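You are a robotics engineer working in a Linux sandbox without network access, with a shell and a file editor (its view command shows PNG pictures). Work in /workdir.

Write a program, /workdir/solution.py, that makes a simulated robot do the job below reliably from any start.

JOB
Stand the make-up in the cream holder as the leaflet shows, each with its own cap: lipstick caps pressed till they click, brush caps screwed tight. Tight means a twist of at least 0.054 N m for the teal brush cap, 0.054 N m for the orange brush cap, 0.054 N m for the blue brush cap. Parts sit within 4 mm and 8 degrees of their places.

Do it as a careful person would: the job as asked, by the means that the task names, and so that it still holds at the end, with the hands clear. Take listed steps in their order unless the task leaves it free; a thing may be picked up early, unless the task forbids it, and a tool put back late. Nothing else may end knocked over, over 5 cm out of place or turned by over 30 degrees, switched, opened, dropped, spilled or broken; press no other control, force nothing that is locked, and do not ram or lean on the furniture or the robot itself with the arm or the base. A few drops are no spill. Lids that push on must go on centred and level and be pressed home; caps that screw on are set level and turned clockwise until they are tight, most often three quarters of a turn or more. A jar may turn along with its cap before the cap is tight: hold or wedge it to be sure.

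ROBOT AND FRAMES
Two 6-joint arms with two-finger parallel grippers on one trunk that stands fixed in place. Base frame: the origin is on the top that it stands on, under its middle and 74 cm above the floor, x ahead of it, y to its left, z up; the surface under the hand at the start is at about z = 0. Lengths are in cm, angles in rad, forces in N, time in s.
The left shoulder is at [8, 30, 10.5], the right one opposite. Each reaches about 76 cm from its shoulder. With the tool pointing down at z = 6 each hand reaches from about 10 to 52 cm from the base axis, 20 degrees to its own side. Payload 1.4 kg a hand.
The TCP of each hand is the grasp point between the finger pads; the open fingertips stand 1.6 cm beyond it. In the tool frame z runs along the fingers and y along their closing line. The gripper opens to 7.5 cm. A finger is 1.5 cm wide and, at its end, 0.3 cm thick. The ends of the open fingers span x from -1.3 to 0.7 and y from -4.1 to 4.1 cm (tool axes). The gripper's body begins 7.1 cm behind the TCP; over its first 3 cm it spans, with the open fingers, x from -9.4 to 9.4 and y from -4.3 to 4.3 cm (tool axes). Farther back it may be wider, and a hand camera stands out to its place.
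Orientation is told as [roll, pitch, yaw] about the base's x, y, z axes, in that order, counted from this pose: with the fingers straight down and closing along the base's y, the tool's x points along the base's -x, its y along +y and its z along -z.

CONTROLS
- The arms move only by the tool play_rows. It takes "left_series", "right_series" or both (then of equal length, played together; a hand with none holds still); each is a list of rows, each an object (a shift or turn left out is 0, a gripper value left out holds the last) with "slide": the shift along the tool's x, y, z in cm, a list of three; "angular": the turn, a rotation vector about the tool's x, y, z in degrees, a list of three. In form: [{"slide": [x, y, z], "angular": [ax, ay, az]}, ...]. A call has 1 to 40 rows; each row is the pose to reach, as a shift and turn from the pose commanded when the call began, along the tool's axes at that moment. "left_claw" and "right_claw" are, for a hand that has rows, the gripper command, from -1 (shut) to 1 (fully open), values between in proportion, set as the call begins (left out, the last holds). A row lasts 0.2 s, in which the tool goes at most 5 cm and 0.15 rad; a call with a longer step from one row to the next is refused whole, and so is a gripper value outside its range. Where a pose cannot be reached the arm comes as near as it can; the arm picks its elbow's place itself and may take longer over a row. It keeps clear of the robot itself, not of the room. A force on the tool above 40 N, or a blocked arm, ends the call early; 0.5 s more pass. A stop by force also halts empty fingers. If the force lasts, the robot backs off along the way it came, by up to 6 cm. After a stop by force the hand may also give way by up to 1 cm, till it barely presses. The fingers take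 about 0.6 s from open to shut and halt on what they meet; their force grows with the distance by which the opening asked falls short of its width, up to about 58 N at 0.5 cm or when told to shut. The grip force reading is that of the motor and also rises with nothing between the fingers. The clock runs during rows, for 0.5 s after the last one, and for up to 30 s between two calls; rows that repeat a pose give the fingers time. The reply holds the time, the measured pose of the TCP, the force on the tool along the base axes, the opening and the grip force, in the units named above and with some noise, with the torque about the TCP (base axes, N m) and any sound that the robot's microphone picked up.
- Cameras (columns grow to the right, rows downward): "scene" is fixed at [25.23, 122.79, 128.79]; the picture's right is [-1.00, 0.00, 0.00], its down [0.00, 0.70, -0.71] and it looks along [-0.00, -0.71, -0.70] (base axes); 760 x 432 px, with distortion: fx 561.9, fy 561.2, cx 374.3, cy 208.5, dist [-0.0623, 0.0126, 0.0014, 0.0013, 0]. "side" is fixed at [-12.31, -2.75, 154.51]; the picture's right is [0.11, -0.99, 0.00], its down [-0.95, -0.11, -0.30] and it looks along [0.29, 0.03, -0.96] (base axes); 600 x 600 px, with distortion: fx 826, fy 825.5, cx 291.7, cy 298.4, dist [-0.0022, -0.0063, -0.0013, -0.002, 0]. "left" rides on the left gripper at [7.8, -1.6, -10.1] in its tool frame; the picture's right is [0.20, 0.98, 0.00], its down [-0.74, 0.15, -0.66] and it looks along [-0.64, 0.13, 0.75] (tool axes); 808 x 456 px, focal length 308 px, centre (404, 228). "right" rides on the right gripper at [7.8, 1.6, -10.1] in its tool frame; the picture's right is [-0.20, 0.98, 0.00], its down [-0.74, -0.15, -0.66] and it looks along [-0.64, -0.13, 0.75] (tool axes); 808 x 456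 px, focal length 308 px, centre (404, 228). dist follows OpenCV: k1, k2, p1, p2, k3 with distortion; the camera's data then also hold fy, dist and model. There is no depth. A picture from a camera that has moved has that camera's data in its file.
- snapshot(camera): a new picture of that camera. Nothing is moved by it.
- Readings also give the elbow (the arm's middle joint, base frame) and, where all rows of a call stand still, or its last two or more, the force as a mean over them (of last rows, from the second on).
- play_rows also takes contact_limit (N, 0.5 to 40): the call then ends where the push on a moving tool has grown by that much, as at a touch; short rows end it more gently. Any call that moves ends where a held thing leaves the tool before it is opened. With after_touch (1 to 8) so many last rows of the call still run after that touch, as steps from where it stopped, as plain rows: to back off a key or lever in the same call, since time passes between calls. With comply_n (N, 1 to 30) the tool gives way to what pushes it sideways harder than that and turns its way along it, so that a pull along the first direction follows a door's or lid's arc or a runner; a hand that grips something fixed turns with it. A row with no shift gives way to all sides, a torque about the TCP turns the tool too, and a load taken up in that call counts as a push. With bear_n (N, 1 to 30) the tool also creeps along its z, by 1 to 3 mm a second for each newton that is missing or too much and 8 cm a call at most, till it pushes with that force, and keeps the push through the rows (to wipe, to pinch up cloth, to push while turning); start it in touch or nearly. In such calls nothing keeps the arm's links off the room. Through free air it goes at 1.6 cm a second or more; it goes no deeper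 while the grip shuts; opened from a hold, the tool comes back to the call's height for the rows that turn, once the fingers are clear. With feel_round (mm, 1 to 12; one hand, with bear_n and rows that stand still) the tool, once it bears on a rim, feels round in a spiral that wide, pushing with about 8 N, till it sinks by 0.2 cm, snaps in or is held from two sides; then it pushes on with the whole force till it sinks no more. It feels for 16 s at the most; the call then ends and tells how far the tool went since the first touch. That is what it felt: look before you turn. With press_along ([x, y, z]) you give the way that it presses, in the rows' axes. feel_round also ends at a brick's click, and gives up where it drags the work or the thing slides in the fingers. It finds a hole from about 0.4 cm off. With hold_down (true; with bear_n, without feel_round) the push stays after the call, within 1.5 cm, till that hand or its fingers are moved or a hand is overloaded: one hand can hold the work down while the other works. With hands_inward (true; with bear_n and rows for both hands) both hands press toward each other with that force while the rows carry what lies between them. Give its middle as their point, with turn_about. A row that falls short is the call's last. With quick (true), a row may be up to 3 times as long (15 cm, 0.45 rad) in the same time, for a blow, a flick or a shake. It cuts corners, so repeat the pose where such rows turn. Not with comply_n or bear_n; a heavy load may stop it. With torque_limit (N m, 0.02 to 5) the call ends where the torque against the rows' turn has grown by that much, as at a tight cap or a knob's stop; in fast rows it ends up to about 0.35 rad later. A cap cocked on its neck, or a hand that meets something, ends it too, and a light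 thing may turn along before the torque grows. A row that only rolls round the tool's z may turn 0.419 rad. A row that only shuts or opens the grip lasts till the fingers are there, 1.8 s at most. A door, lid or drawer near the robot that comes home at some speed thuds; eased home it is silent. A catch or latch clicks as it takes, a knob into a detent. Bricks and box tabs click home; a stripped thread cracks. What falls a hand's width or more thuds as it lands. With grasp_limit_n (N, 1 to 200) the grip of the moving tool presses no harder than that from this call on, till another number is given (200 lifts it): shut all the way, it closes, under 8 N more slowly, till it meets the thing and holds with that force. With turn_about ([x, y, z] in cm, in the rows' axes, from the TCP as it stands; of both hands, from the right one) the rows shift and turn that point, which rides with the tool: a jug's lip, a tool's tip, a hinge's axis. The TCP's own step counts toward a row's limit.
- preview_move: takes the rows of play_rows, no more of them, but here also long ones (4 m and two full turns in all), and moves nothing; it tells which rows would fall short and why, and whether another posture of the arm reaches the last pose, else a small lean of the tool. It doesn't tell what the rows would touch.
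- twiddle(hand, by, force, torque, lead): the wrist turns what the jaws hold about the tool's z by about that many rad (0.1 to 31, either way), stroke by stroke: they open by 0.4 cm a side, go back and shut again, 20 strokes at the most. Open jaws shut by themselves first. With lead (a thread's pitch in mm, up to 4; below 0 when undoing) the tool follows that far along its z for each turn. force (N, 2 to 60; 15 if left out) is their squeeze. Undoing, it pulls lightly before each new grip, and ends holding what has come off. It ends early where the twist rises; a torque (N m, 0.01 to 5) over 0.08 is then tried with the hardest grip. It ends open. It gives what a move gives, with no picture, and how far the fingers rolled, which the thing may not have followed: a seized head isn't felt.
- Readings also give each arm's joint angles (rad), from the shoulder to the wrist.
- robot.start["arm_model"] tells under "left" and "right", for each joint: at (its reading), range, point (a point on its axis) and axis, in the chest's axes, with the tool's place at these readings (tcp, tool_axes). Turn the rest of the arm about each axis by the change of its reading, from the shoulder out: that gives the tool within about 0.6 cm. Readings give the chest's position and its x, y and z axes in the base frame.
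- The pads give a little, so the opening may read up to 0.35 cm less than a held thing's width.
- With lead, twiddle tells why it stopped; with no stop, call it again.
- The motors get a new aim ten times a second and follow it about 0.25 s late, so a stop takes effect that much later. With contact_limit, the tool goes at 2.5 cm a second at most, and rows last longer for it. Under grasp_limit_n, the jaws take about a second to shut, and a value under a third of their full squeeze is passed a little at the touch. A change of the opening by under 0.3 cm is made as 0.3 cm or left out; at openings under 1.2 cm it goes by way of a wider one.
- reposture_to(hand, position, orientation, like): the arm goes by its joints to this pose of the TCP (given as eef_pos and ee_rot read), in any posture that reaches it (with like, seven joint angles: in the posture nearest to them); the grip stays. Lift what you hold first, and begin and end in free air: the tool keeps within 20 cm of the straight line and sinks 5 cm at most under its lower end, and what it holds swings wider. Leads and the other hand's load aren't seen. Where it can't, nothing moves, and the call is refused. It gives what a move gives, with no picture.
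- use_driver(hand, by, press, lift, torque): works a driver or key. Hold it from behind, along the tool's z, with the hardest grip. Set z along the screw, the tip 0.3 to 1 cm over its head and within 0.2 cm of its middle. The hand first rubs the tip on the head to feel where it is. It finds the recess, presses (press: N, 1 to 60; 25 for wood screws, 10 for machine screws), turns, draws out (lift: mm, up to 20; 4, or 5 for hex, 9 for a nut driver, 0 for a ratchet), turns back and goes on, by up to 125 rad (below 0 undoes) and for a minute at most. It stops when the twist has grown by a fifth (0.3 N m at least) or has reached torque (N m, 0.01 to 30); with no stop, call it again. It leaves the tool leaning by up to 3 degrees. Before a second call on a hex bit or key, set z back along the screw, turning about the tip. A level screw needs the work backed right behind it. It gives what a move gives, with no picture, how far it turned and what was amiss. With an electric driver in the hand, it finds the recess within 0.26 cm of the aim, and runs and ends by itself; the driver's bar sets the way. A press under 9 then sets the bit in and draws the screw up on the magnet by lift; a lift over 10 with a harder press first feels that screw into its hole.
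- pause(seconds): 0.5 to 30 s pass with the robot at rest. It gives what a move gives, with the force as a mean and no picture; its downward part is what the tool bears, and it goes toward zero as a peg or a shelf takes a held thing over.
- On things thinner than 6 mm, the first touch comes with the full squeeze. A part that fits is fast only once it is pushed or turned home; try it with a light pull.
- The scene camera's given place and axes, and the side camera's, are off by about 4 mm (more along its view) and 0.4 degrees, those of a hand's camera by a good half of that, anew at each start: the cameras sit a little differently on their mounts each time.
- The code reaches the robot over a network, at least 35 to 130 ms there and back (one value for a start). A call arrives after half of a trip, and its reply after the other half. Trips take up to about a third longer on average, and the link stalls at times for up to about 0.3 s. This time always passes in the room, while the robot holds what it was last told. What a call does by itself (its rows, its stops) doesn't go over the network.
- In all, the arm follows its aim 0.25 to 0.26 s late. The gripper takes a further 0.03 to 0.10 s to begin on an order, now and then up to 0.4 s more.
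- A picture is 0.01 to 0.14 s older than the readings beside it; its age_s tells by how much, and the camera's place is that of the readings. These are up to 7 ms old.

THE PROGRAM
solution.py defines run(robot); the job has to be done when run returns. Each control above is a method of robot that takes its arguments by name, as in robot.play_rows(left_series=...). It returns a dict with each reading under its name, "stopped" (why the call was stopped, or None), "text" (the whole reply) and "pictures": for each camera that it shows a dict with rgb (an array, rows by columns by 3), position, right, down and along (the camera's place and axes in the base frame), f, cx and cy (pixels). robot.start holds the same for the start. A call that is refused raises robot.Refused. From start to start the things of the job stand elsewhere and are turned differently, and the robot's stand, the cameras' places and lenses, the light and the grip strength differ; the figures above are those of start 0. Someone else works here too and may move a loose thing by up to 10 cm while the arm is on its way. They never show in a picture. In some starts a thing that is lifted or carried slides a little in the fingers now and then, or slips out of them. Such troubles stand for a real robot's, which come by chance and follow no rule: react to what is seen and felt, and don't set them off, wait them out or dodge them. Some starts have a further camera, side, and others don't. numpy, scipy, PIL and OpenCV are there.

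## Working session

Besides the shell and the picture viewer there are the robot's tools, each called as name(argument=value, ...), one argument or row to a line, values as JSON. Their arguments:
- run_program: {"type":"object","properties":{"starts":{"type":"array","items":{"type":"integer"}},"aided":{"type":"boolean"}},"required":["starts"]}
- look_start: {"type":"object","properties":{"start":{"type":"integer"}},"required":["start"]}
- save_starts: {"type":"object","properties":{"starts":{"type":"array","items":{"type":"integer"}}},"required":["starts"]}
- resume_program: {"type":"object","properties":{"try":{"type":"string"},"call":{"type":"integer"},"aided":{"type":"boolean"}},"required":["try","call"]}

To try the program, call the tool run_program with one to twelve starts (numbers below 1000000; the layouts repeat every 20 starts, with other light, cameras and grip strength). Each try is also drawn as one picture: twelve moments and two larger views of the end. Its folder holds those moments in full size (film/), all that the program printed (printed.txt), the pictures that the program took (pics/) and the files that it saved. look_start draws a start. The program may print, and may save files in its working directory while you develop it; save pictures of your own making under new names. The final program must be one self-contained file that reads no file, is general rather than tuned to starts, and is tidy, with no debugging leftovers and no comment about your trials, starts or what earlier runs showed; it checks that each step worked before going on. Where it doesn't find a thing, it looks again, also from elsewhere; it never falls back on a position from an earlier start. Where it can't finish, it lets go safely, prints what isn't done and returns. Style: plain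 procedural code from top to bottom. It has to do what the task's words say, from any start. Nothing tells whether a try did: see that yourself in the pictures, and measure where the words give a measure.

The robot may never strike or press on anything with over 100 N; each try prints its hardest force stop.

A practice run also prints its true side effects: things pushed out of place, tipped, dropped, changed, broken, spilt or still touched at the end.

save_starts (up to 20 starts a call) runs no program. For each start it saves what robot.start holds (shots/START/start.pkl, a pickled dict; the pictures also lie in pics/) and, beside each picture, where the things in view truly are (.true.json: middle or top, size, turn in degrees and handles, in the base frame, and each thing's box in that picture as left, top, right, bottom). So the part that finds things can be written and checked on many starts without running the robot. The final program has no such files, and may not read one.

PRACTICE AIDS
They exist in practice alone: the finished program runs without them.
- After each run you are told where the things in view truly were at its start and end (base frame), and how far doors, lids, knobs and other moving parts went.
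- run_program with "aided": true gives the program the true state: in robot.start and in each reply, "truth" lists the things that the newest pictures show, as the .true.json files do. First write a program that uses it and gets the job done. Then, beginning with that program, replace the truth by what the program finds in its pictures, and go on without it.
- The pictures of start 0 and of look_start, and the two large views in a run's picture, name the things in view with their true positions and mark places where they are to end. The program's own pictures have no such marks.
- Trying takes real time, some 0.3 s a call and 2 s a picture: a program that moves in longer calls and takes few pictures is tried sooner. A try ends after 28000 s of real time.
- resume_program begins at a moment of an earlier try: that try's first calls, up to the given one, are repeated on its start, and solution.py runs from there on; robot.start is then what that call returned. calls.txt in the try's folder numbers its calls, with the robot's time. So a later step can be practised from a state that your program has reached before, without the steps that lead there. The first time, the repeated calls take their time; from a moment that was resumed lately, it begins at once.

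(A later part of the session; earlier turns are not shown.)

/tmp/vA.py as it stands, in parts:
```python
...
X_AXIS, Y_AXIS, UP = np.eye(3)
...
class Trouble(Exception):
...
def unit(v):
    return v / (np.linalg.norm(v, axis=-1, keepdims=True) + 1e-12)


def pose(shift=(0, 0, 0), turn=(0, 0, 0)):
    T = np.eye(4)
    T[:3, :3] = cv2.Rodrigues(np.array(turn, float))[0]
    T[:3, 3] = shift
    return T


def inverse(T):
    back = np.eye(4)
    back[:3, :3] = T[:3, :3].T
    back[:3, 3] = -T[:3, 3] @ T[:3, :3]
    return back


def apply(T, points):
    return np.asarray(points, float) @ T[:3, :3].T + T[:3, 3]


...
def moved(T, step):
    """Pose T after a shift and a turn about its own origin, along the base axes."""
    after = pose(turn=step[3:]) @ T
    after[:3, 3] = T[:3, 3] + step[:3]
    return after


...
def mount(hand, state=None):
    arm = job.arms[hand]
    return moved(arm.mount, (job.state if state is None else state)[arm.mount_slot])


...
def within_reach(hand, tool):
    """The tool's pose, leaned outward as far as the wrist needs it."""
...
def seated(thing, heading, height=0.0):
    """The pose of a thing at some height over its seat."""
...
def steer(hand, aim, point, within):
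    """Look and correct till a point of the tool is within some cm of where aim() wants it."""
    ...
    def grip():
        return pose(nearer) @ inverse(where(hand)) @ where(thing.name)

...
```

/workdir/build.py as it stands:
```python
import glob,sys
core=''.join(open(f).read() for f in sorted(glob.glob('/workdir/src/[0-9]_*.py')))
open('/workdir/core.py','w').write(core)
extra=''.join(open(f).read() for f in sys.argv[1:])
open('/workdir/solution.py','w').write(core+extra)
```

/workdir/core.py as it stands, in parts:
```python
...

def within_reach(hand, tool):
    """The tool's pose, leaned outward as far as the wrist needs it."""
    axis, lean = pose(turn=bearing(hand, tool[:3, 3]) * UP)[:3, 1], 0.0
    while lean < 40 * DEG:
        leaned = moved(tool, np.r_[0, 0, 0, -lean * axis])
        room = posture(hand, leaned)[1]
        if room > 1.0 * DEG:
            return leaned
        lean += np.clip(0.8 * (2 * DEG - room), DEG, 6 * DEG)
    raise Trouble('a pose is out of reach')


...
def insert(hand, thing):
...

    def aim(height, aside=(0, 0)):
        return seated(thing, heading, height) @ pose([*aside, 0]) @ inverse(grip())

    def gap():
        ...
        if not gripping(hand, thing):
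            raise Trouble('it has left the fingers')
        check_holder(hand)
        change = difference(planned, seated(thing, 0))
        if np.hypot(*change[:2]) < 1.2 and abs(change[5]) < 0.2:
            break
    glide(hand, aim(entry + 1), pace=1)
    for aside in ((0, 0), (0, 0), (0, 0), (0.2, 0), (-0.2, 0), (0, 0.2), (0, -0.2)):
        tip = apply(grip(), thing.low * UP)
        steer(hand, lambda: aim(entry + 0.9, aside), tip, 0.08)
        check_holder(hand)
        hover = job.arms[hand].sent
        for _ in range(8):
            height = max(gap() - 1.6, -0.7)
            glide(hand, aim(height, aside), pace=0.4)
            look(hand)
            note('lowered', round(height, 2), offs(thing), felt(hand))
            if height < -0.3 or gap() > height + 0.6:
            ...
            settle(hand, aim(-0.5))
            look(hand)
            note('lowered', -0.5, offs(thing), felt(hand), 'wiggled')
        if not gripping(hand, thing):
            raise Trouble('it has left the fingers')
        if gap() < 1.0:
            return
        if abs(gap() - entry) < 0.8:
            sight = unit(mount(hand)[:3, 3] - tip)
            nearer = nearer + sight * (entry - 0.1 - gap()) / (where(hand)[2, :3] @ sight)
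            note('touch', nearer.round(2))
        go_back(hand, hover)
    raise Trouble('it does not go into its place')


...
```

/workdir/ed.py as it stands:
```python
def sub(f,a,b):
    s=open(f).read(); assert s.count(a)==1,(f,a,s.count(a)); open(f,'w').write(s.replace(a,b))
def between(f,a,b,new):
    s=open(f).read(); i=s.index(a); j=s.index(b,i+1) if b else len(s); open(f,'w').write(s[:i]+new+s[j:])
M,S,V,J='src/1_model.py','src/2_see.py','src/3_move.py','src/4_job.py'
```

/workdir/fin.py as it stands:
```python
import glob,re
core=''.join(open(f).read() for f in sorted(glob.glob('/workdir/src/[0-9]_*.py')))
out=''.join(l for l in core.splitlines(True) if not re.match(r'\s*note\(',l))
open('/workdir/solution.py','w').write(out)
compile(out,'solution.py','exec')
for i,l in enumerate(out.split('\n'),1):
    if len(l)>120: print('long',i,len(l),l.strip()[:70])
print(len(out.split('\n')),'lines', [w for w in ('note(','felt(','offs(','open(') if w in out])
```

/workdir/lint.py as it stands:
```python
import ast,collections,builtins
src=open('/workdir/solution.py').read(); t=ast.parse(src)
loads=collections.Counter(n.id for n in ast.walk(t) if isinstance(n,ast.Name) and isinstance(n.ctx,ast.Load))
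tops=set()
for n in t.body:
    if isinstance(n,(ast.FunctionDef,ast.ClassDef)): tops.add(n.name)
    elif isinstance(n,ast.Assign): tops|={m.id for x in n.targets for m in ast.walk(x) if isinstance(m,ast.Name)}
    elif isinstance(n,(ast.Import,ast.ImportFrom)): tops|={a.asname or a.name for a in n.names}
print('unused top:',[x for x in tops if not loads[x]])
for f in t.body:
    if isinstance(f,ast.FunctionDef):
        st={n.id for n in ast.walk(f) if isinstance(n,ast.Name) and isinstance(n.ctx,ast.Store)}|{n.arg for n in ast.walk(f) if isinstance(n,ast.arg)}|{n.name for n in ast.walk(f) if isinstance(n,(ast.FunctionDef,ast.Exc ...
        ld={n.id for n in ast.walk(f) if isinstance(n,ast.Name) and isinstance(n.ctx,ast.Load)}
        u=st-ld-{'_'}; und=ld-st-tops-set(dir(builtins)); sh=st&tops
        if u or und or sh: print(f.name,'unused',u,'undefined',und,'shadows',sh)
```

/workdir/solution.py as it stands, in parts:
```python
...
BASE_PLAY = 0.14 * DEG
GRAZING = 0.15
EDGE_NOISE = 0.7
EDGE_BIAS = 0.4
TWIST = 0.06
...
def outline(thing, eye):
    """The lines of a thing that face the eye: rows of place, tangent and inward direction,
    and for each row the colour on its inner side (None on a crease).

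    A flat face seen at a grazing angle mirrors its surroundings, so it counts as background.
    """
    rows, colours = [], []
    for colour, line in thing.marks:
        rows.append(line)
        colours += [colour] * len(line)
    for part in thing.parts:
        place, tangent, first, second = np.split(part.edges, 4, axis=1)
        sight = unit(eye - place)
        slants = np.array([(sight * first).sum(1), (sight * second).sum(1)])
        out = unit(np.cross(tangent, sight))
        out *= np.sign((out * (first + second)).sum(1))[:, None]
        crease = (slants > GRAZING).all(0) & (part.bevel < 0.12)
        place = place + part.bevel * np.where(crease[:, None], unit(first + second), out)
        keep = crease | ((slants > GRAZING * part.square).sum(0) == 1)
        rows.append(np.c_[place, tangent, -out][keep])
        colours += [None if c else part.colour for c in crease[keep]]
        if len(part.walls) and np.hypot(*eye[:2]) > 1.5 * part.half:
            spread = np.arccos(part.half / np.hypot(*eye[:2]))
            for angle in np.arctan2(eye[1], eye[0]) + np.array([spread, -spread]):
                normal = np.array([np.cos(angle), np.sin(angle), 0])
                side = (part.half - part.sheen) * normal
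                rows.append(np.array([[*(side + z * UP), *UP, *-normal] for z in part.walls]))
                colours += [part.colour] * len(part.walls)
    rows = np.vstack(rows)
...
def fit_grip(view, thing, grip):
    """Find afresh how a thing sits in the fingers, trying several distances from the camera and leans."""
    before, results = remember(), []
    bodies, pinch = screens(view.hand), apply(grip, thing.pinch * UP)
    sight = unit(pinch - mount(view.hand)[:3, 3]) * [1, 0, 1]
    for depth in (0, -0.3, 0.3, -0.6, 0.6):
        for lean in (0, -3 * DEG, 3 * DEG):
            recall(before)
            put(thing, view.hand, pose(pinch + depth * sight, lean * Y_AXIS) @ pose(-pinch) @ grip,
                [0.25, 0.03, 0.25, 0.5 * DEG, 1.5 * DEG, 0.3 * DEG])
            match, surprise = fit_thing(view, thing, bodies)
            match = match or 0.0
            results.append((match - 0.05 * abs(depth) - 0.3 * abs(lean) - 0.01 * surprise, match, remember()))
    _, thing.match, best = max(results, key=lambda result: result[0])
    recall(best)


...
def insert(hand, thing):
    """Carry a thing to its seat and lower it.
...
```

```bash
cd /workdir && cat > /tmp/e7.py <<'EOF'
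import sys; sys.path.insert(0,'/workdir')
from ed import *
sub(M,"""        colours += [None if c else part.colour for c in crease[keep]]""","""        mirroring = (not part.square) & (slants[0] > 0) & (slants[0] < GLOSS)
        colours += [None if plain else part.colour for plain in (crease | mirroring)[keep]]""")
sub(M,"""    and for each row the colour on its inner side (None on a crease).

    A flat face seen at a grazing angle mirrors its surroundings, so it counts as background.
""","""    and for each row the colour on its inner side (None where any edge will do).

    Faces seen at a flat angle mirror their surroundings: a bottle's then counts as background,
    and the top of a cap has no colour of its own.
""")
sub(M,"GRAZING = 0.15\n","GRAZING = 0.15\nGLOSS = 0.5\n")
EOF
python /tmp/e7.py; python fin.py; sed 's/0.3 \* abs(lean)/1.0 * abs(lean)/' solution.py > /tmp/vE.py;  sed 's/0.3 \* abs(lean)/0.6 * abs(lean)/' solution.py > /tmp/vF.py; python h2.py /tmp/vE.py > /tmp/oE & python h2.py /tmp/vF.py > /tmp/oF; wait; tail -n 12 /tmp/o[EF]
```

```text
1475 lines []
==> /tmp/oE <==
still 023_start0 blue brush cap [0.11 0.07 3.39] 0.97
still 025_start2319 red lipstick cap [0.06 0.06 1.95] 0.81
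slid [0.06 0.06 2.5 ] 0.81
slid [0.04 0.01 1.56] 0.84
slid [0.05 0.01 2.26] 0.84
still mean [0.01 0.02 0.38] p90 [0.03 0.06 1.83] max [0.11 0.17 3.39]
slid mean [0.04 0.05 0.8 ] p90 [0.08 0.15 2.16] max [0.44 0.28 5.5 ]

==> /tmp/oF <==
still 023_start0 blue brush cap [0.11 0.07 3.39] 0.97
still 025_start2319 orange brush cap [0.28 0.01 2.9 ] 1.0
still 025_start2319 red lipstick cap [0.06 0.06 1.95] 0.81
slid [0.06 0.06 2.5 ] 0.81
slid [0.04 0.01 1.56] 0.84
slid [0.06 0.04 1.04] 0.78
still mean [0.01 0.01 0.4 ] p90 [0.03 0.06 1.96] max [0.28 0.17 3.39]
slid mean [0.05 0.05 0.81] p90 [0.1  0.12 2.11] max [0.44 0.28 5.5 ]
```

```bash
cd /workdir && cat > /tmp/e8.py <<'EOF'
import sys; sys.path.insert(0,'/workdir')
from ed import *
sub(V,'''def within_reach(hand, tool):
    """The tool's pose, leaned outward as far as the wrist needs it."""''','''def within_reach(hand, tool, pivot=(0, 0, 0)):
    """The tool's pose, leaned outward about a point of it as far as the wrist needs it."""''')
sub(V,"leaned = moved(tool, np.r_[0, 0, 0, -lean * axis])","leaned = moved(tool @ pose(pivot), np.r_[0, 0, 0, -lean * axis]) @ inverse(pose(pivot))")
sub(J,"""        return seated(thing, heading, height) @ pose([*aside, 0]) @ inverse(grip())
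""","""        return within_reach(hand, seated(thing, heading, height) @ pose([*aside, 0]) @ inverse(grip()), tip())
""")
sub(J,"""    def aim(height, aside=(0, 0)):
""","""    def tip():
        return apply(grip(), thing.low * UP)

    def aim(height, aside=(0, 0)):
""")
sub(J,"""        tip = apply(grip(), thing.low * UP)
        steer(hand, lambda: aim(entry + 0.9, aside), tip, 0.08)""","""        steer(hand, lambda: aim(entry + 0.9, aside), tip(), 0.08)""")
sub(J,"unit(mount(hand)[:3, 3] - tip)","unit(mount(hand)[:3, 3] - tip())")
EOF
python /tmp/e8.py; python fin.py; python lint.py; python build.py dbg.py
```

```text
1477 lines []
unused top: ['run']
```

run_program(
  starts=[3004,3107,3209,3310,3412,3514,3615,3716,3819,3903,4008,4117],
)

```text
start 3004: the program ran to its end; ended at 1144 s after 690 calls; force stops 0; side effects: none; picture: runs/026_start3004/film.png
truly, at the start (base frame, cm): cream make-up holder middle [32.1, -2.5, 1.5], turned -73.0 degrees; red lipstick middle [29.1, 13.5, 3.6], turned -89.0 degrees; pink lipstick middle [28.8, 24.3, 3.6], turned -89.0 degrees; purple lipstick middle [28.9, 18.9, 3.6], turned -89.0 degrees; teal nail varnish middle [37.9, 19.1, 2.6], turned -99.0 degrees; orange lip gloss middle [38.1, 13.7, 3.7], turned -87.0 degrees; blue nail varnish middle [37.8, 24.5, 2.6], turned -75.0 degrees; red lipstick cap middle [27.9, -24.1, 2.5], turned 91.0 degrees; pink lipstick cap middle [28.0, -29.5, 2.5], turned 91.0 degrees; purple lipstick cap middle [27.9, -18.7, 2.5], turned 91.0 degrees; teal brush cap middle [37.0, -29.4, 5.7], turned 91.0 degrees; orange brush cap middle [36.9, -18.6, 4.6], turned 91.0 degrees; blue brush cap middle [36.9, -24.0, 5.7], turned 91.0 degrees; grey cap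 tray middle [32.4, -24.0, 2.5], turned -89.0 degrees; blue make-up tray middle [33.4, 19.0, 0.7], turned -89.0 degrees; white laundry basket middle [29.3, 44.2, 3.0], turned 0.0 degrees
truly, at the end (base frame, cm): cream make-up holder middle [32.1, -2.5, 1.5], turned -74.0 degrees; red lipstick middle [27.9, 1.9, 4.4], turned -105.0 degrees; pink lipstick middle [29.4, -3.3, 4.4], turned -144.0 degrees; purple lipstick middle [31.0, -8.4, 4.4], turned -121.0 degrees; teal nail varnish middle [33.1, 3.4, 3.4], turned -166.0 degrees; orange lip gloss middle [34.6, -1.8, 4.5], turned -165.0 degrees; blue nail varnish middle [36.1, -6.9, 3.4], turned -165.0 degrees; red lipstick cap middle [27.9, 1.9, 6.1], turned 130.0 degrees; pink lipstick cap middle [29.4, -3.3, 6.1], turned 122.0 degrees; purple lipstick cap middle [31.0, -8.4, 6.1], turned 104.0 degrees; teal brush cap middle [33.1, 3.4, 5.3], turned -42.0 degrees; orange brush cap middle [34.6, -1.8, 6.4], turned -67.0 degrees; blue brush cap middle [36.1, -6.9, 5.3], turned -65.0 degrees; purple pyjama t-shirt middle [29.3, 46.1, 3.0], its own corners (two of the hem, then the upper outer ends) [[38.6, 39.9, 0.6], [23.0, 37.4, 0.6], [27.1, 40.3, 1.9], [36.9, 49.2, 0.5]], the middle of its top edge [21.7, 47.9, 0.5], 22% lying open; folded pink t-shirt middle [27.8, -48.1, 3.1], turned -89.0 degrees; white laundry basket middle [29.3, 44.2, 3.0], turned 0.0 degrees
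Trouble with the blue brush cap: it is not in its seat.
All done.

start 3107: the program ran to its end; ended at 1102 s after 618 calls; force stops 0; side effects: none; picture: runs/026_start3107/film.png
truly, at the start (base frame, cm): cream make-up holder middle [30.3, -8.1, 1.5], turned 19.0 degrees; red lipstick middle [24.9, 7.4, 3.6], turned -84.0 degrees; pink lipstick middle [23.9, 18.2, 3.6], turned -84.0 degrees; purple lipstick middle [24.4, 12.8, 3.6], turned -84.0 degrees; teal nail varnish middle [33.4, 13.7, 2.6], turned -94.0 degrees; orange lip gloss middle [33.9, 8.3, 3.7], turned -82.0 degrees; blue nail varnish middle [32.8, 19.1, 2.6], turned -70.0 degrees; red lipstick cap middle [26.8, -29.4, 2.5], turned 95.0 degrees; pink lipstick cap middle [27.3, -34.8, 2.5], turned 95.0 degrees; purple lipstick cap middle [26.3, -24.0, 2.5], turned 95.0 degrees; teal brush cap middle [36.2, -34.0, 5.7], turned 95.0 degrees; orange brush cap middle [35.3, -23.2, 4.6], turned 95.0 degrees; blue brush cap middle [35.7, -28.6, 5.7], turned 95.0 degrees; grey cap tray middle [31.3, -29.0, 2.5], turned -85.0 degrees; white laundry basket middle [29.3, 39.2, 3.0], turned 0.0 degrees; purple pyjama t-shirt middle [29.3, 41.1, 3.0], its own corners (two of the hem, then the upper outer ends) [[38.6, 34.9, 0.6], [23.0, 32.4, 0.6], [27.1, 35.3, 1.9], [36.9, 44.2, 0.5]], the middle of its top edge [21.7, 42.9, 0.5], 22% lying open
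truly, at the end (base frame, cm): cream make-up holder middle [30.2, -8.1, 1.5], turned 19.0 degrees; red lipstick middle [26.0, -12.5, 4.4], turned -98.0 degrees; pink lipstick middle [31.2, -10.7, 4.4], turned -108.0 degrees; purple lipstick middle [36.3, -9.0, 4.4], turned -95.0 degrees; teal nail varnish middle [24.3, -7.4, 3.4], turned -161.0 degrees; orange lip gloss middle [29.4, -5.6, 4.5], turned -163.0 degrees; blue nail varnish middle [34.5, -3.9, 3.4], turned -163.0 degrees; red lipstick cap middle [26.0, -12.5, 6.1], turned 134.0 degrees; pink lipstick cap middle [31.2, -10.7, 6.1], turned 144.0 degrees; purple lipstick cap middle [36.3, -9.0, 6.1], turned 114.0 degrees; teal brush cap middle [24.3, -7.4, 5.3], turned -27.0 degrees; orange brush cap middle [29.4, -5.6, 6.4], turned -54.0 degrees; blue brush cap middle [34.5, -3.9, 5.3], turned -62.0 degrees; purple pyjama t-shirt middle [29.3, 41.1, 3.0], its own corners (two of the hem, then the upper outer ends) [[38.6, 34.9, 0.6], [23.0, 32.4, 0.6], [27.1, 35.3, 1.9], [36.9, 44.2, 0.5]], the middle of its top edge [21.7, 42.9, 0.5], 22% lying open; white laundry basket middle [29.3, 39.2, 3.0], turned 0.0 degrees; folded pink t-shirt middle [27.8, -53.1, 3.1], turned -89.0 degrees
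All done.

start 3209: the program ran to its end; ended at 1094 s after 608 calls; force stops 0; side effects: none; picture: runs/026_start3209/film.png
truly, at the start (base frame, cm): cream make-up holder middle [27.8, -2.7, 1.5], turned 54.0 degrees; red lipstick middle [27.3, 14.3, 3.6], turned -90.0 degrees; pink lipstick middle [27.3, 25.1, 3.6], turned -90.0 degrees; purple lipstick middle [27.3, 19.7, 3.6], turned -90.0 degrees; teal nail varnish middle [36.3, 19.7, 2.6], turned -100.0 degrees; orange lip gloss middle [36.3, 14.3, 3.7], turned -88.0 degrees; blue nail varnish middle [36.3, 25.1, 2.6], turned -76.0 degrees; red lipstick cap middle [27.3, -25.3, 2.5], turned 90.0 degrees; pink lipstick cap middle [27.3, -30.7, 2.5], turned 90.0 degrees; purple lipstick cap middle [27.3, -19.9, 2.5], turned 90.0 degrees; teal brush cap middle [36.3, -30.7, 5.7], turned 90.0 degrees; orange brush cap middle [36.3, -19.9, 4.6], turned 90.0 degrees; blue brush cap middle [36.3, -25.3, 5.7], turned 90.0 degrees; grey cap tray middle [31.8, -25.3, 2.5], turned -90.0 degrees; blue make-up tray middle [31.8, 19.7, 0.7], turned -90.0 degrees; white laundry basket middle [29.3, 44.2, 3.0], turned 0.0 degrees
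truly, at the end (base frame, cm): cream make-up holder middle [27.8, -2.6, 1.5], turned 54.0 degrees; red lipstick middle [26.9, -8.6, 4.4], turned -111.0 degrees; pink lipstick middle [30.1, -4.2, 4.4], turned -132.0 degrees; purple lipstick middle [33.2, 0.0, 4.4], turned -113.0 degrees; teal nail varnish middle [22.5, -5.5, 3.4], turned -126.0 degrees; orange lip gloss middle [25.7, -1.1, 4.5], turned -129.0 degrees; blue nail varnish middle [28.9, 3.3, 3.4], turned -128.0 degrees; red lipstick cap middle [26.9, -8.6, 6.1], turned 124.0 degrees; pink lipstick cap middle [30.1, -4.2, 6.1], turned 139.0 degrees; purple lipstick cap middle [33.2, 0.0, 6.1], turned 111.0 degrees; teal brush cap middle [22.5, -5.5, 5.3], turned -33.0 degrees; orange brush cap middle [25.7, -1.1, 6.4], turned -55.0 degrees; blue brush cap middle [28.9, 3.3, 5.3], turned -45.0 degrees; purple pyjama t-shirt middle [29.3, 46.1, 3.0], its own corners (two of the hem, then the upper outer ends) [[38.6, 39.9, 0.6], [23.0, 37.4, 0.6], [27.1, 40.3, 1.9], [36.9, 49.2, 0.5]], the middle of its top edge [21.7, 47.9, 0.5], 22% lying open; folded pink t-shirt middle [27.8, -48.1, 3.1], turned -89.0 degrees; white laundry basket middle [29.3, 44.2, 3.0], turned 0.0 degrees
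All done.

start 3310: the program ran to its end; ended at 1095 s after 630 calls; force stops 0; side effects: none; picture: runs/026_start3310/film.png
truly, at the start (base frame, cm): cream make-up holder middle [34.3, -2.9, 1.5], turned 160.0 degrees; red lipstick middle [27.9, 13.6, 3.6], turned -96.0 degrees; pink lipstick middle [28.9, 24.4, 3.6], turned -96.0 degrees; purple lipstick middle [28.4, 19.0, 3.6], turned -96.0 degrees; teal nail varnish middle [37.4, 18.2, 2.6], turned -106.0 degrees; orange lip gloss middle [36.9, 12.8, 3.7], turned -94.0 degrees; blue nail varnish middle [37.9, 23.5, 2.6], turned -82.0 degrees; red lipstick cap middle [27.9, -24.2, 2.5], turned 97.0 degrees; pink lipstick cap middle [28.6, -29.5, 2.5], turned 97.0 degrees; purple lipstick cap middle [27.3, -18.8, 2.5], turned 97.0 degrees; teal brush cap middle [37.5, -28.5, 5.7], turned 97.0 degrees; orange brush cap middle [36.2, -17.7, 4.6], turned 97.0 degrees; blue brush cap middle [36.9, -23.1, 5.7], turned 97.0 degrees; grey cap tray middle [32.4, -23.6, 2.5], turned -83.0 degrees; blue make-up tray middle [32.9, 18.6, 0.7], turned -96.0 degrees; white laundry basket middle [29.3, 44.2, 3.0], turned 0.0 degrees
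truly, at the end (base frame, cm): cream make-up holder middle [34.3, -2.8, 1.5], turned 159.0 degrees; red lipstick middle [40.4, -2.1, 4.4], turned -102.0 degrees; pink lipstick middle [35.4, -0.2, 4.4], turned -111.0 degrees; purple lipstick middle [30.3, 1.7, 4.4], turned -119.0 degrees; teal nail varnish middle [38.5, -7.2, 3.4], turned -113.0 degrees; orange lip gloss middle [33.4, -5.3, 4.5], turned -113.0 degrees; blue nail varnish middle [28.3, -3.4, 3.4], turned -113.0 degrees; red lipstick cap middle [40.4, -2.1, 6.1], turned 122.0 degrees; pink lipstick cap middle [35.4, -0.2, 6.1], turned 142.0 degrees; purple lipstick cap middle [30.3, 1.7, 6.1], turned 123.0 degrees; teal brush cap middle [38.5, -7.2, 5.3], turned -53.0 degrees; orange brush cap middle [33.4, -5.3, 6.4], turned -66.0 degrees; blue brush cap middle [28.3, -3.4, 5.3], turned -48.0 degrees; purple pyjama t-shirt middle [29.3, 46.1, 3.0], its own corners (two of the hem, then the upper outer ends) [[38.6, 39.9, 0.6], [23.0, 37.4, 0.6], [27.1, 40.3, 1.9], [36.9, 49.2, 0.5]], the middle of its top edge [21.7, 47.9, 0.5], 22% lying open; white laundry basket middle [29.3, 44.2, 3.0], turned 0.0 degrees; folded pink t-shirt middle [27.8, -48.1, 3.1], turned -89.0 degrees
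The red lipstick cap has been moved.
The red lipstick cap has been moved.
All done.

start 3412: the program ran to its end; ended at 1115 s after 642 calls; force stops 0; side effects: none; picture: runs/026_start3412/film.png
truly, at the start (base frame, cm): cream make-up holder middle [37.4, -9.3, 1.5], turned -10.0 degrees; red lipstick middle [25.9, 6.8, 3.6], turned -92.0 degrees; pink lipstick middle [26.2, 17.5, 3.6], turned -92.0 degrees; purple lipstick middle [26.1, 12.2, 3.6], turned -92.0 degrees; teal nail varnish middle [35.1, 11.8, 2.6], turned -102.0 degrees; orange lip gloss middle [34.9, 6.5, 3.7], turned -90.0 degrees; blue nail varnish middle [35.2, 17.2, 2.6], turned -78.0 degrees; red lipstick cap middle [34.0, -28.6, 2.5], turned 86.0 degrees; pink lipstick cap middle [33.6, -34.0, 2.5], turned 86.0 degrees; purple lipstick cap middle [34.4, -23.2, 2.5], turned 86.0 degrees; teal brush cap middle [42.6, -34.7, 5.7], turned 86.0 degrees; orange brush cap middle [43.4, -23.9, 4.6], turned 86.0 degrees; blue brush cap middle [43.0, -29.3, 5.7], turned 86.0 degrees; grey cap tray middle [38.5, -28.9, 2.5], turned -94.0 degrees; white laundry basket middle [34.3, 39.2, 3.0], turned 0.0 degrees; purple pyjama t-shirt middle [34.3, 41.1, 3.0], its own corners (two of the hem, then the upper outer ends) [[43.6, 34.9, 0.6], [28.0, 32.4, 0.6], [32.1, 35.3, 1.9], [41.9, 44.2, 0.5]], the middle of its top edge [26.7, 42.9, 0.5], 22% lying open
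truly, at the end (base frame, cm): cream make-up holder middle [37.4, -9.3, 1.5], turned -10.0 degrees; red lipstick middle [31.7, -11.1, 4.4], turned -98.0 degrees; pink lipstick middle [37.0, -12.0, 4.4], turned -161.0 degrees; purple lipstick middle [42.3, -12.9, 4.4], turned -147.0 degrees; teal nail varnish middle [32.5, -5.8, 3.4], turned -101.0 degrees; orange lip gloss middle [37.9, -6.7, 4.5], turned -103.0 degrees; blue nail varnish middle [43.2, -7.6, 3.4], turned -101.0 degrees; red lipstick cap middle [31.7, -11.1, 6.1], turned 118.0 degrees; pink lipstick cap middle [37.0, -12.0, 6.1], turned 109.0 degrees; purple lipstick cap middle [42.3, -12.9, 6.1], turned 97.0 degrees; teal brush cap middle [32.5, -5.8, 5.3], turned -45.0 degrees; orange brush cap middle [37.9, -6.7, 6.4], turned -69.0 degrees; blue brush cap middle [43.2, -7.6, 5.3], turned -66.0 degrees; purple pyjama t-shirt middle [34.3, 41.1, 3.0], its own corners (two of the hem, then the upper outer ends) [[43.6, 34.9, 0.6], [28.0, 32.4, 0.6], [32.1, 35.3, 1.9], [41.9, 44.2, 0.5]], the middle of its top edge [26.7, 42.9, 0.5], 22% lying open; white laundry basket middle [34.3, 39.2, 3.0], turned 0.0 degrees; folded pink t-shirt middle [32.8, -53.1, 3.1], turned -89.0 degrees
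All done.

start 3514: the program ran to its end; ended at 1042 s after 612 calls; force stops 0; side effects: none; picture: runs/026_start3514/film.png
truly, at the start (base frame, cm): cream make-up holder middle [35.7, -2.7, 1.5], turned 155.0 degrees; red lipstick middle [26.7, 13.4, 3.6], turned -92.0 degrees; pink lipstick middle [27.0, 24.2, 3.6], turned -92.0 degrees; purple lipstick middle [26.9, 18.8, 3.6], turned -92.0 degrees; teal nail varnish middle [35.9, 18.5, 2.6], turned -102.0 degrees; orange lip gloss middle [35.7, 13.1, 3.7], turned -90.0 degrees; blue nail varnish middle [36.0, 23.9, 2.6], turned -78.0 degrees; red lipstick cap middle [24.6, -24.4, 2.5], turned 89.0 degrees; pink lipstick cap middle [24.5, -29.8, 2.5], turned 89.0 degrees; purple lipstick cap middle [24.6, -19.0, 2.5], turned 89.0 degrees; teal brush cap middle [33.5, -29.9, 5.7], turned 89.0 degrees; orange brush cap middle [33.6, -19.1, 4.6], turned 89.0 degrees; blue brush cap middle [33.6, -24.5, 5.7], turned 89.0 degrees; grey cap tray middle [29.1, -24.5, 2.5], turned -91.0 degrees; blue make-up tray middle [31.4, 18.7, 0.7], turned -92.0 degrees; white laundry basket middle [29.3, 44.2, 3.0], turned 0.0 degrees
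truly, at the end (base frame, cm): cream make-up holder middle [35.7, -2.6, 1.5], turned 155.0 degrees; red lipstick middle [41.8, -2.4, 4.4], turned -95.0 degrees; pink lipstick middle [36.9, 0.0, 4.4], turned -106.0 degrees; purple lipstick middle [32.0, 2.2, 4.4], turned -111.0 degrees; teal nail varnish middle [39.5, -7.3, 3.4], turned -117.0 degrees; orange lip gloss middle [34.6, -5.0, 4.5], turned -118.0 degrees; blue nail varnish middle [29.7, -2.8, 3.4], turned -115.0 degrees; red lipstick cap middle [41.8, -2.4, 6.1], turned 112.0 degrees; pink lipstick cap middle [36.9, 0.0, 6.1], turned 133.0 degrees; purple lipstick cap middle [32.0, 2.2, 6.1], turned 110.0 degrees; teal brush cap middle [39.5, -7.3, 5.3], turned -59.0 degrees; orange brush cap middle [34.6, -5.0, 6.4], turned -74.0 degrees; blue brush cap middle [29.7, -2.8, 5.3], turned -55.0 degrees; purple pyjama t-shirt middle [29.3, 46.1, 3.0], its own corners (two of the hem, then the upper outer ends) [[38.6, 39.9, 0.6], [23.0, 37.4, 0.6], [27.1, 40.3, 1.9], [36.9, 49.2, 0.5]], the middle of its top edge [21.7, 47.9, 0.5], 22% lying open; white laundry basket middle [29.3, 44.2, 3.0], turned 0.0 degrees; folded pink t-shirt middle [27.8, -48.1, 3.1], turned -89.0 degrees
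All done.

start 3615: the program ran to its end; ended at 1109 s after 647 calls; force stops 0; side effects: none; picture: runs/026_start3615/film.png
truly, at the start (base frame, cm): cream make-up holder middle [33.8, -2.1, 1.5], turned 141.0 degrees; red lipstick middle [27.2, 14.5, 3.6], turned -90.0 degrees; pink lipstick middle [27.1, 25.3, 3.6], turned -90.0 degrees; purple lipstick middle [27.2, 19.9, 3.6], turned -90.0 degrees; teal nail varnish middle [36.2, 20.0, 2.6], turned -100.0 degrees; orange lip gloss middle [36.2, 14.6, 3.7], turned -88.0 degrees; blue nail varnish middle [36.1, 25.4, 2.6], turned -76.0 degrees; red lipstick cap middle [26.9, -23.7, 2.5], turned 86.0 degrees; pink lipstick cap middle [26.5, -29.1, 2.5], turned 86.0 degrees; purple lipstick cap middle [27.2, -18.3, 2.5], turned 86.0 degrees; teal brush cap middle [35.5, -29.7, 5.7], turned 86.0 degrees; orange brush cap middle [36.2, -18.9, 4.6], turned 86.0 degrees; blue brush cap middle [35.8, -24.3, 5.7], turned 86.0 degrees; grey cap tray middle [31.3, -24.0, 2.5], turned -94.0 degrees; blue make-up tray middle [31.7, 20.0, 0.7], turned -90.0 degrees; white laundry basket middle [29.3, 44.2, 3.0], turned 0.0 degrees
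truly, at the end (base frame, cm): cream make-up holder middle [33.8, -2.1, 1.5], turned 140.0 degrees; red lipstick middle [39.7, -3.4, 4.4], turned -92.0 degrees; pink lipstick middle [35.6, 0.1, 4.4], turned -122.0 degrees; purple lipstick middle [31.5, 3.5, 4.4], turned -125.0 degrees; teal nail varnish middle [36.3, -7.5, 3.4], turned -130.0 degrees; orange lip gloss middle [32.1, -4.1, 4.5], turned -131.0 degrees; blue nail varnish middle [28.0, -0.7, 3.4], turned -131.0 degrees; red lipstick cap middle [39.7, -3.4, 6.1], turned 110.0 degrees; pink lipstick cap middle [35.6, 0.1, 6.1], turned 130.0 degrees; purple lipstick cap middle [31.5, 3.5, 6.1], turned 111.0 degrees; teal brush cap middle [36.3, -7.5, 5.3], turned -59.0 degrees; orange brush cap middle [32.1, -4.1, 6.4], turned -71.0 degrees; blue brush cap middle [28.0, -0.7, 5.3], turned -52.0 degrees; purple pyjama t-shirt middle [29.3, 46.1, 3.0], its own corners (two of the hem, then the upper outer ends) [[38.6, 39.9, 0.6], [23.0, 37.4, 0.6], [27.1, 40.3, 1.9], [36.9, 49.2, 0.5]], the middle of its top edge [21.7, 47.9, 0.5], 22% lying open; white laundry basket middle [29.3, 44.2, 3.0], turned 0.0 degrees; folded pink t-shirt middle [27.8, -48.1, 3.1], turned -89.0 degrees
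All done.

start 3716: the program ran to its end; ended at 1150 s after 656 calls; force stops 0; side effects: none; picture: runs/026_start3716/film.png
truly, at the start (base frame, cm): cream make-up holder middle [38.0, 2.7, 1.5], turned 30.0 degrees; red lipstick middle [33.6, 17.8, 3.6], turned -88.0 degrees; pink lipstick middle [33.1, 28.6, 3.6], turned -88.0 degrees; purple lipstick middle [33.4, 23.2, 3.6], turned -88.0 degrees; teal nail varnish middle [42.4, 23.6, 2.6], turned -98.0 degrees; orange lip gloss middle [42.6, 18.2, 3.7], turned -86.0 degrees; blue nail varnish middle [42.1, 29.0, 2.6], turned -74.0 degrees; red lipstick cap middle [29.2, -19.6, 2.5], turned 92.0 degrees; pink lipstick cap middle [29.4, -25.0, 2.5], turned 92.0 degrees; purple lipstick cap middle [29.0, -14.2, 2.5], turned 92.0 degrees; teal brush cap middle [38.4, -24.7, 5.7], turned 92.0 degrees; orange brush cap middle [38.0, -13.9, 4.6], turned 92.0 degrees; blue brush cap middle [38.2, -19.3, 5.7], turned 92.0 degrees; blue make-up tray middle [37.9, 23.4, 0.7], turned -88.0 degrees; grey cap tray middle [33.7, -19.5, 2.5], turned -88.0 degrees; folded pink t-shirt middle [32.8, -43.1, 3.1], turned -89.0 degrees
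truly, at the end (base frame, cm): cream make-up holder middle [38.0, 2.8, 1.5], turned 30.0 degrees; red lipstick middle [34.7, -2.4, 4.4], turned -112.0 degrees; pink lipstick middle [39.5, 0.4, 4.4], turned -126.0 degrees; purple lipstick middle [44.1, 3.1, 4.4], turned -112.0 degrees; teal nail varnish middle [32.1, 2.3, 3.4], turned -151.0 degrees; orange lip gloss middle [36.7, 5.0, 4.5], turned -151.0 degrees; blue nail varnish middle [41.4, 7.7, 3.4], turned -150.0 degrees; red lipstick cap middle [34.7, -2.4, 6.1], turned 111.0 degrees; pink lipstick cap middle [39.5, 0.4, 6.1], turned 121.0 degrees; purple lipstick cap middle [44.1, 3.1, 6.1], turned 97.0 degrees; teal brush cap middle [32.1, 2.3, 5.3], turned -48.0 degrees; orange brush cap middle [36.7, 5.0, 6.4], turned -68.0 degrees; blue brush cap middle [41.4, 7.7, 5.3], turned -60.0 degrees; folded pink t-shirt middle [32.8, -43.1, 3.1], turned -89.0 degrees; folded green t-shirt middle [33.6, -42.6, 1.0], turned -91.0 degrees; purple pyjama t-shirt middle [34.3, 51.1, 3.0], its own corners (two of the hem, then the upper outer ends) [[43.6, 44.9, 0.6], [28.0, 42.4, 0.6], [32.1, 45.3, 1.9], [41.9, 54.2, 0.5]], the middle of its top edge [26.7, 52.9, 0.5], 22% lying open
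All done.

start 3819: the program ran to its end; ended at 1199 s after 691 calls; force stops 0; side effects: none; picture: runs/026_start3819/film.png
truly, at the start (base frame, cm): cream make-up holder middle [37.1, 7.5, 1.5], turned -107.0 degrees; red lipstick middle [28.7, 23.6, 3.6], turned -85.0 degrees; pink lipstick middle [27.9, 34.3, 3.6], turned -85.0 degrees; purple lipstick middle [28.3, 28.9, 3.6], turned -85.0 degrees; teal nail varnish middle [37.3, 29.7, 2.6], turned -95.0 degrees; orange lip gloss middle [37.7, 24.3, 3.7], turned -83.0 degrees; blue nail varnish middle [36.8, 35.0, 2.6], turned -71.0 degrees; red lipstick cap middle [27.3, -15.3, 2.5], turned 90.0 degrees; pink lipstick cap middle [27.3, -20.7, 2.5], turned 90.0 degrees; purple lipstick cap middle [27.3, -9.9, 2.5], turned 90.0 degrees; teal brush cap middle [36.3, -20.7, 5.7], turned 90.0 degrees; orange brush cap middle [36.3, -9.9, 4.6], turned 90.0 degrees; blue brush cap middle [36.3, -15.3, 5.7], turned 90.0 degrees; blue make-up tray middle [32.8, 29.3, 0.7], turned -85.0 degrees; folded pink t-shirt middle [27.8, -38.1, 3.1], turned -89.0 degrees; folded green t-shirt middle [28.6, -37.6, 1.0], turned -91.0 degrees
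truly, at the end (base frame, cm): cream make-up holder middle [37.1, 7.6, 1.5], turned -107.0 degrees; red lipstick middle [36.0, 13.5, 4.4], turned -95.0 degrees; pink lipstick middle [34.5, 8.4, 4.4], turned -139.0 degrees; purple lipstick middle [32.9, 3.2, 4.4], turned -128.0 degrees; teal nail varnish middle [41.2, 12.0, 3.4], turned -109.0 degrees; orange lip gloss middle [39.6, 6.8, 4.5], turned -109.0 degrees; blue nail varnish middle [38.1, 1.6, 3.4], turned -108.0 degrees; red lipstick cap middle [36.0, 13.5, 6.1], turned 94.0 degrees; pink lipstick cap middle [34.5, 8.4, 6.1], turned 119.0 degrees; purple lipstick cap middle [32.9, 3.2, 6.1], turned 97.0 degrees; teal brush cap middle [41.2, 12.0, 5.3], turned -59.0 degrees; orange brush cap middle [39.6, 6.8, 6.4], turned -78.0 degrees; blue brush cap middle [38.1, 1.6, 5.3], turned -72.0 degrees; folded pink t-shirt middle [27.8, -38.1, 3.1], turned -89.0 degrees; folded green t-shirt middle [28.6, -37.6, 1.0], turned -91.0 degrees; blue make-up tray middle [32.8, 29.3, 0.7], turned -85.0 degrees
All done.

start 3903: the program ran to its end; ended at 1089 s after 634 calls; force stops 0; side effects: none; picture: runs/026_start3903/film.png
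truly, at the start (base frame, cm): cream make-up holder middle [37.4, -7.2, 1.5], turned 88.0 degrees; red lipstick middle [34.2, 7.9, 3.6], turned -92.0 degrees; pink lipstick middle [34.5, 18.7, 3.6], turned -92.0 degrees; purple lipstick middle [34.3, 13.3, 3.6], turned -92.0 degrees; teal nail varnish middle [43.3, 13.0, 2.6], turned -102.0 degrees; orange lip gloss middle [43.2, 7.6, 3.7], turned -90.0 degrees; blue nail varnish middle [43.5, 18.4, 2.6], turned -78.0 degrees; red lipstick cap middle [25.4, -27.8, 2.5], turned 91.0 degrees; pink lipstick cap middle [25.5, -33.2, 2.5], turned 91.0 degrees; purple lipstick cap middle [25.3, -22.4, 2.5], turned 91.0 degrees; teal brush cap middle [34.5, -33.0, 5.7], turned 91.0 degrees; orange brush cap middle [34.3, -22.2, 4.6], turned 91.0 degrees; blue brush cap middle [34.4, -27.6, 5.7], turned 91.0 degrees; grey cap tray middle [29.9, -27.7, 2.5], turned -89.0 degrees; white laundry basket middle [34.3, 39.2, 3.0], turned 0.0 degrees; purple pyjama t-shirt middle [34.3, 41.1, 3.0], its own corners (two of the hem, then the upper outer ends) [[43.6, 34.9, 0.6], [28.0, 32.4, 0.6], [32.1, 35.3, 1.9], [41.9, 44.2, 0.5]], the middle of its top edge [26.7, 42.9, 0.5], 22% lying open
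truly, at the end (base frame, cm): cream make-up holder middle [37.3, -7.1, 1.5], turned 88.0 degrees; red lipstick middle [40.1, -12.6, 4.4], turned -89.0 degrees; pink lipstick middle [40.1, -7.3, 4.4], turned -87.0 degrees; purple lipstick middle [40.4, -1.8, 4.4], turned -103.0 degrees; teal nail varnish middle [34.6, -12.5, 3.4], turned 177.0 degrees; orange lip gloss middle [34.8, -7.1, 4.5], turned 177.0 degrees; blue nail varnish middle [34.9, -1.7, 3.4], turned 178.0 degrees; red lipstick cap middle [40.0, -12.6, 6.1], turned 112.0 degrees; pink lipstick cap middle [40.1, -7.3, 6.1], turned 134.0 degrees; purple lipstick cap middle [40.4, -1.8, 6.1], turned 111.0 degrees; teal brush cap middle [34.6, -12.5, 5.3], turned -53.0 degrees; orange brush cap middle [34.8, -7.1, 6.4], turned -67.0 degrees; blue brush cap middle [34.9, -1.7, 5.3], turned -50.0 degrees; purple pyjama t-shirt middle [34.3, 41.1, 3.0], its own corners (two of the hem, then the upper outer ends) [[43.6, 34.9, 0.6], [28.0, 32.4, 0.6], [32.1, 35.3, 1.9], [41.9, 44.2, 0.5]], the middle of its top edge [26.7, 42.9, 0.5], 22% lying open; white laundry basket middle [34.3, 39.2, 3.0], turned 0.0 degrees; grey cap tray middle [29.9, -27.7, 2.5], turned -89.0 degrees
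All done.

start 4008: the program ran to its end; ended at 1030 s after 602 calls; force stops 0; side effects: none; picture: runs/026_start4008/film.png
truly, at the start (base frame, cm): cream make-up holder middle [26.2, -12.2, 1.5], turned 99.0 degrees; red lipstick middle [28.5, 3.9, 3.6], turned -87.0 degrees; pink lipstick middle [27.8, 14.6, 3.6], turned -87.0 degrees; purple lipstick middle [28.1, 9.3, 3.6], turned -87.0 degrees; teal nail varnish middle [37.1, 9.8, 2.6], turned -97.0 degrees; orange lip gloss middle [37.4, 4.4, 3.7], turned -85.0 degrees; blue nail varnish middle [36.8, 15.2, 2.6], turned -73.0 degrees; red lipstick cap middle [24.8, -34.2, 2.5], turned 87.0 degrees; pink lipstick cap middle [24.5, -39.6, 2.5], turned 87.0 degrees; purple lipstick cap middle [25.1, -28.8, 2.5], turned 87.0 degrees; teal brush cap middle [33.5, -40.0, 5.7], turned 87.0 degrees; orange brush cap middle [34.1, -29.3, 4.6], turned 87.0 degrees; blue brush cap middle [33.8, -34.7, 5.7], turned 87.0 degrees; grey cap tray middle [29.3, -34.4, 2.5], turned -93.0 degrees; purple pyjama t-shirt middle [29.3, 36.1, 3.0], its own corners (two of the hem, then the upper outer ends) [[38.6, 29.9, 0.6], [23.0, 27.4, 0.6], [27.1, 30.3, 1.9], [36.9, 39.2, 0.5]], the middle of its top edge [21.7, 37.9, 0.5], 22% lying open; white laundry basket middle [29.3, 34.2, 3.0], turned 0.0 degrees
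truly, at the end (base frame, cm): cream make-up holder middle [26.2, -12.2, 1.5], turned 99.0 degrees; red lipstick middle [29.9, -17.1, 4.4], turned -101.0 degrees; pink lipstick middle [29.0, -11.7, 4.4], turned -141.0 degrees; purple lipstick middle [28.1, -6.4, 4.4], turned -103.0 degrees; teal nail varnish middle [24.5, -18.0, 3.4], turned -171.0 degrees; orange lip gloss middle [23.6, -12.6, 4.5], turned -172.0 degrees; blue nail varnish middle [22.7, -7.3, 3.4], turned -173.0 degrees; red lipstick cap middle [29.9, -17.1, 6.1], turned 128.0 degrees; pink lipstick cap middle [29.0, -11.7, 6.1], turned 154.0 degrees; purple lipstick cap middle [28.1, -6.4, 6.1], turned 131.0 degrees; teal brush cap middle [24.5, -18.0, 5.3], turned -39.0 degrees; orange brush cap middle [23.6, -12.6, 6.4], turned -50.0 degrees; blue brush cap middle [22.7, -7.3, 5.3], turned -31.0 degrees; purple pyjama t-shirt middle [29.3, 36.1, 3.0], its own corners (two of the hem, then the upper outer ends) [[38.6, 29.9, 0.6], [23.0, 27.4, 0.6], [27.1, 30.3, 1.9], [36.9, 39.2, 0.5]], the middle of its top edge [21.7, 37.9, 0.5], 22% lying open; white laundry basket middle [29.3, 34.2, 3.0], turned 0.0 degrees; grey cap tray middle [29.3, -34.4, 2.5], turned -93.0 degrees
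All done.

start 4117: the program ran to its end; ended at 1055 s after 610 calls; force stops 0; side effects: none; picture: runs/026_start4117/film.png
truly, at the start (base frame, cm): cream make-up holder middle [26.3, -5.5, 1.5], turned 156.0 degrees; red lipstick middle [27.3, 9.3, 3.6], turned -90.0 degrees; pink lipstick middle [27.3, 20.1, 3.6], turned -90.0 degrees; purple lipstick middle [27.3, 14.7, 3.6], turned -90.0 degrees; teal nail varnish middle [36.3, 14.7, 2.6], turned -100.0 degrees; orange lip gloss middle [36.3, 9.3, 3.7], turned -88.0 degrees; blue nail varnish middle [36.3, 20.1, 2.6], turned -76.0 degrees; red lipstick cap middle [25.5, -28.7, 2.5], turned 99.0 degrees; pink lipstick cap middle [26.3, -34.0, 2.5], turned 99.0 degrees; purple lipstick cap middle [24.7, -23.3, 2.5], turned 99.0 degrees; teal brush cap middle [35.2, -32.7, 5.7], turned 99.0 degrees; orange brush cap middle [33.6, -22.0, 4.6], turned 99.0 degrees; blue brush cap middle [34.4, -27.4, 5.7], turned 99.0 degrees; grey cap tray middle [29.9, -28.0, 2.5], turned -81.0 degrees; white laundry basket middle [29.3, 39.2, 3.0], turned 0.0 degrees; purple pyjama t-shirt middle [29.3, 41.1, 3.0], its own corners (two of the hem, then the upper outer ends) [[38.6, 34.9, 0.6], [23.0, 32.4, 0.6], [27.1, 35.3, 1.9], [36.9, 44.2, 0.5]], the middle of its top edge [21.7, 42.9, 0.5], 22% lying open
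truly, at the end (base frame, cm): cream make-up holder middle [26.3, -5.5, 1.5], turned 156.0 degrees; red lipstick middle [32.4, -5.1, 4.4], turned -97.0 degrees; pink lipstick middle [27.5, -2.9, 4.4], turned -93.0 degrees; purple lipstick middle [22.6, -0.7, 4.4], turned -103.0 degrees; teal nail varnish middle [30.2, -10.0, 3.4], turned -114.0 degrees; orange lip gloss middle [25.3, -7.8, 4.5], turned -116.0 degrees; blue nail varnish middle [20.4, -5.7, 3.4], turned 155.0 degrees; red lipstick cap middle [32.4, -5.1, 6.1], turned 137.0 degrees; pink lipstick cap middle [27.5, -2.9, 6.1], turned 157.0 degrees; purple lipstick cap middle [22.6, -0.7, 6.1], turned 138.0 degrees; teal brush cap middle [30.2, -10.0, 5.3], turned -41.0 degrees; orange brush cap middle [25.3, -7.8, 6.4], turned -54.0 degrees; blue brush cap middle [20.4, -5.7, 5.3], turned -32.0 degrees; purple pyjama t-shirt middle [29.3, 41.1, 3.0], its own corners (two of the hem, then the upper outer ends) [[38.6, 34.9, 0.6], [23.0, 32.4, 0.6], [27.1, 35.3, 1.9], [36.9, 44.2, 0.5]], the middle of its top edge [21.7, 42.9, 0.5], 22% lying open; white laundry basket middle [29.3, 39.2, 3.0], turned 0.0 degrees; folded pink t-shirt middle [27.8, -53.1, 3.1], turned -89.0 degrees
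All done.
```

```bash
cd /workdir; ls -la runs/026_start3004 | awk '{print $5,$9}' | tr '\n' ' '; echo; n=$(grep -n TROUBLE runs/026_start3004/notes.txt | head -1 | cut -d: -f1); sed -n "$((n-32)),$((n+12))p" runs/026_start3004/notes.txt | sed -E 's/ (te|re|or|pi|pu)(bot|bru|lip|lid):[0-9.]+//g; s/ M\[.*//; s/ +/ /g' | cut -c1-130
```

```text
  4096 . 4096 .. 14857 calls.txt 4096 film 1168455 film.png 128671095 log.pkl 50491 notes.txt 20480 pics 66 printed.txt 67775 solution.py 
[238] REPLY play_rows stopped in row 3 (right hand): the torque grew by the amount asked; the commanded pose is now the measured o
[238] twist inf 2 F[-0.1, -0.5, -0.2]
[241] look r [ 0.05 -0.14 -0.05] [-0. 0.3 -0.2] hohol:0.97 blbot:0.94
[241] screwed 0.8 [ 0.01 0. -0.41] lean 0.2
[241] grasp blue brush cap [ 0. 12. 4.]
[243] look r [0.06 0.22 0.09] [ 0.1 -0.1 0. ] hohol:0.99 blbot:0.89 blbru:0.92
[245] look r [-0.03 0.01 0.02] [-0.1 0.1 0. ] hohol:0.99 blbot:0.85 blbru:0.94
[245] steer [0.1 0.03 0.05] 0.2
[247] look r [-0.02 -0. 0.03] [-0. -0. 0.1] blbot:0.79 blbru:0.89
[247] steer [ 0.12 -0.05 -0.31] 0.4
[248] grip F[0.5, 0.3, 0.7]
[249] regrip 1.0 [ 0.08 0.01 -0.26]
[251] look r [0.03 0. 0.02] [ 0. -0. -0.1] hohol:0.97 blbot:0.85 blbru:0.93
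[253] look r [0.01 0.02 0.02] [-0.1 -0.2 0.1] hohol:0.94 blbot:1.00 blbru:1.00
[255] look r [ 0.02 0.05 -0.02] [ 0. -0.1 0.1] hohol:0.94 blbot:1.00 blbru:1.00
[255] steer [-0.12 0.04 0.13] 0.3
[257] look r [-0.03 -0.02 0. ] [ 0. 0.1 -0.1] hohol:0.92 blbot:1.00 blbru:1.00
[257] steer [0.07 0.1 0.13] 0.3
[259] look r [ 0.01 -0.03 -0.02] [-0. 0. -0.] hohol:0.94 blbot:1.00 blbru:1.00
[259] steer [ 0.05 -0.02 0.03] 0.2
[261] look r [-0.02 0.02 -0.01] [0. 0.1 0. ] hohol:0.94 blbot:0.99 blbru:0.93
[261] lowered 1.97 [ 0.02 -0.11 1.69] lean 0.9 F[0.5, 0.5, -0.3]
[263] look r [0. 0.01 0.01] [ 0. -0. 0.] hohol:0.94 blbot:0.99 blbru:1.00
[263] lowered 0.09 [-0.08 0.13 0.64] lean 0.6 F[0.7, 1.2, 1.6]
[265] look r [ 0.04 -0.06 0.03] [ 0. 0. -0.1] hohol:0.94 blbot:0.96 blbru:1.00
[265] lowered -0.7 [-0.06 0.1 0.66] lean 1.5 F[4.0, 2.3, 8.6]
[267] look r [ 0. -0. 0.08] [ 0.1 -0.1 -0.1] hohol:0.94 blbot:0.93 blbru:1.00
[267] lowered -0.5 [-0.08 0.24 0.62] lean 0.2 F[0.5, 0.2, 11.2]
[270] look r [ 0.05 0.02 -0.11] [0. 0. 0.] hohol:0.94 blbot:0.99 blbru:0.46
[270] seated 0.4642857142857143 [-0.03 0.04 1.07] lean 1.7
[272] look r [ 0.01 -0.06 0.01] [-0.1 -0. -0. ] hohol:0.95 blbot:0.95 blbru:0.62
[272] in seat? 0.6206896551724138 [-0.02 0.05 1.18] lean 2.0
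[272] TROUBLE fit_in it is not in its seat
[276] look r [-0.04 0.05 0. ] [0. 0. 0.2] hohol:0.95 blbot:0.96 blbru:0.61
[276] in seat? 0.6071428571428571 [-0.02 0.04 1.16] lean 1.9
[276] grasp blue brush cap [ 0. 37.9 4. ]
[278] look r [ 0. -0. -0.] [-0. -0.1 -0. ] hohol:0.96 blbot:0.96 blbru:0.65
[280] look r [-0.04 0.02 0.03] [0. 0. 0.1] hohol:0.94 blbot:0.96 blbru:0.62
[280] steer [ 0.1 0.01 -0.07] 0.1
[282] look r [-0.05 0.03 -0.05] [-0.1 0.1 0.1] hohol:0.93 blbot:0.92 blbru:0.76
[282] steer [ 0.16 0.04 -0.35] 0.2
[284] look r [ 0.08 -0.1 0. ] [-0. -0. -0.2] hohol:0.94 blbot:0.90 blbru:0.72
[284] steer [ 0.01 0.02 -0.08] 0.4
[285] grip F[-1.0, -0.9, 0.6]
[286] regrip 0.6923076923076923 [ 0.1 -0. 0.83]
```

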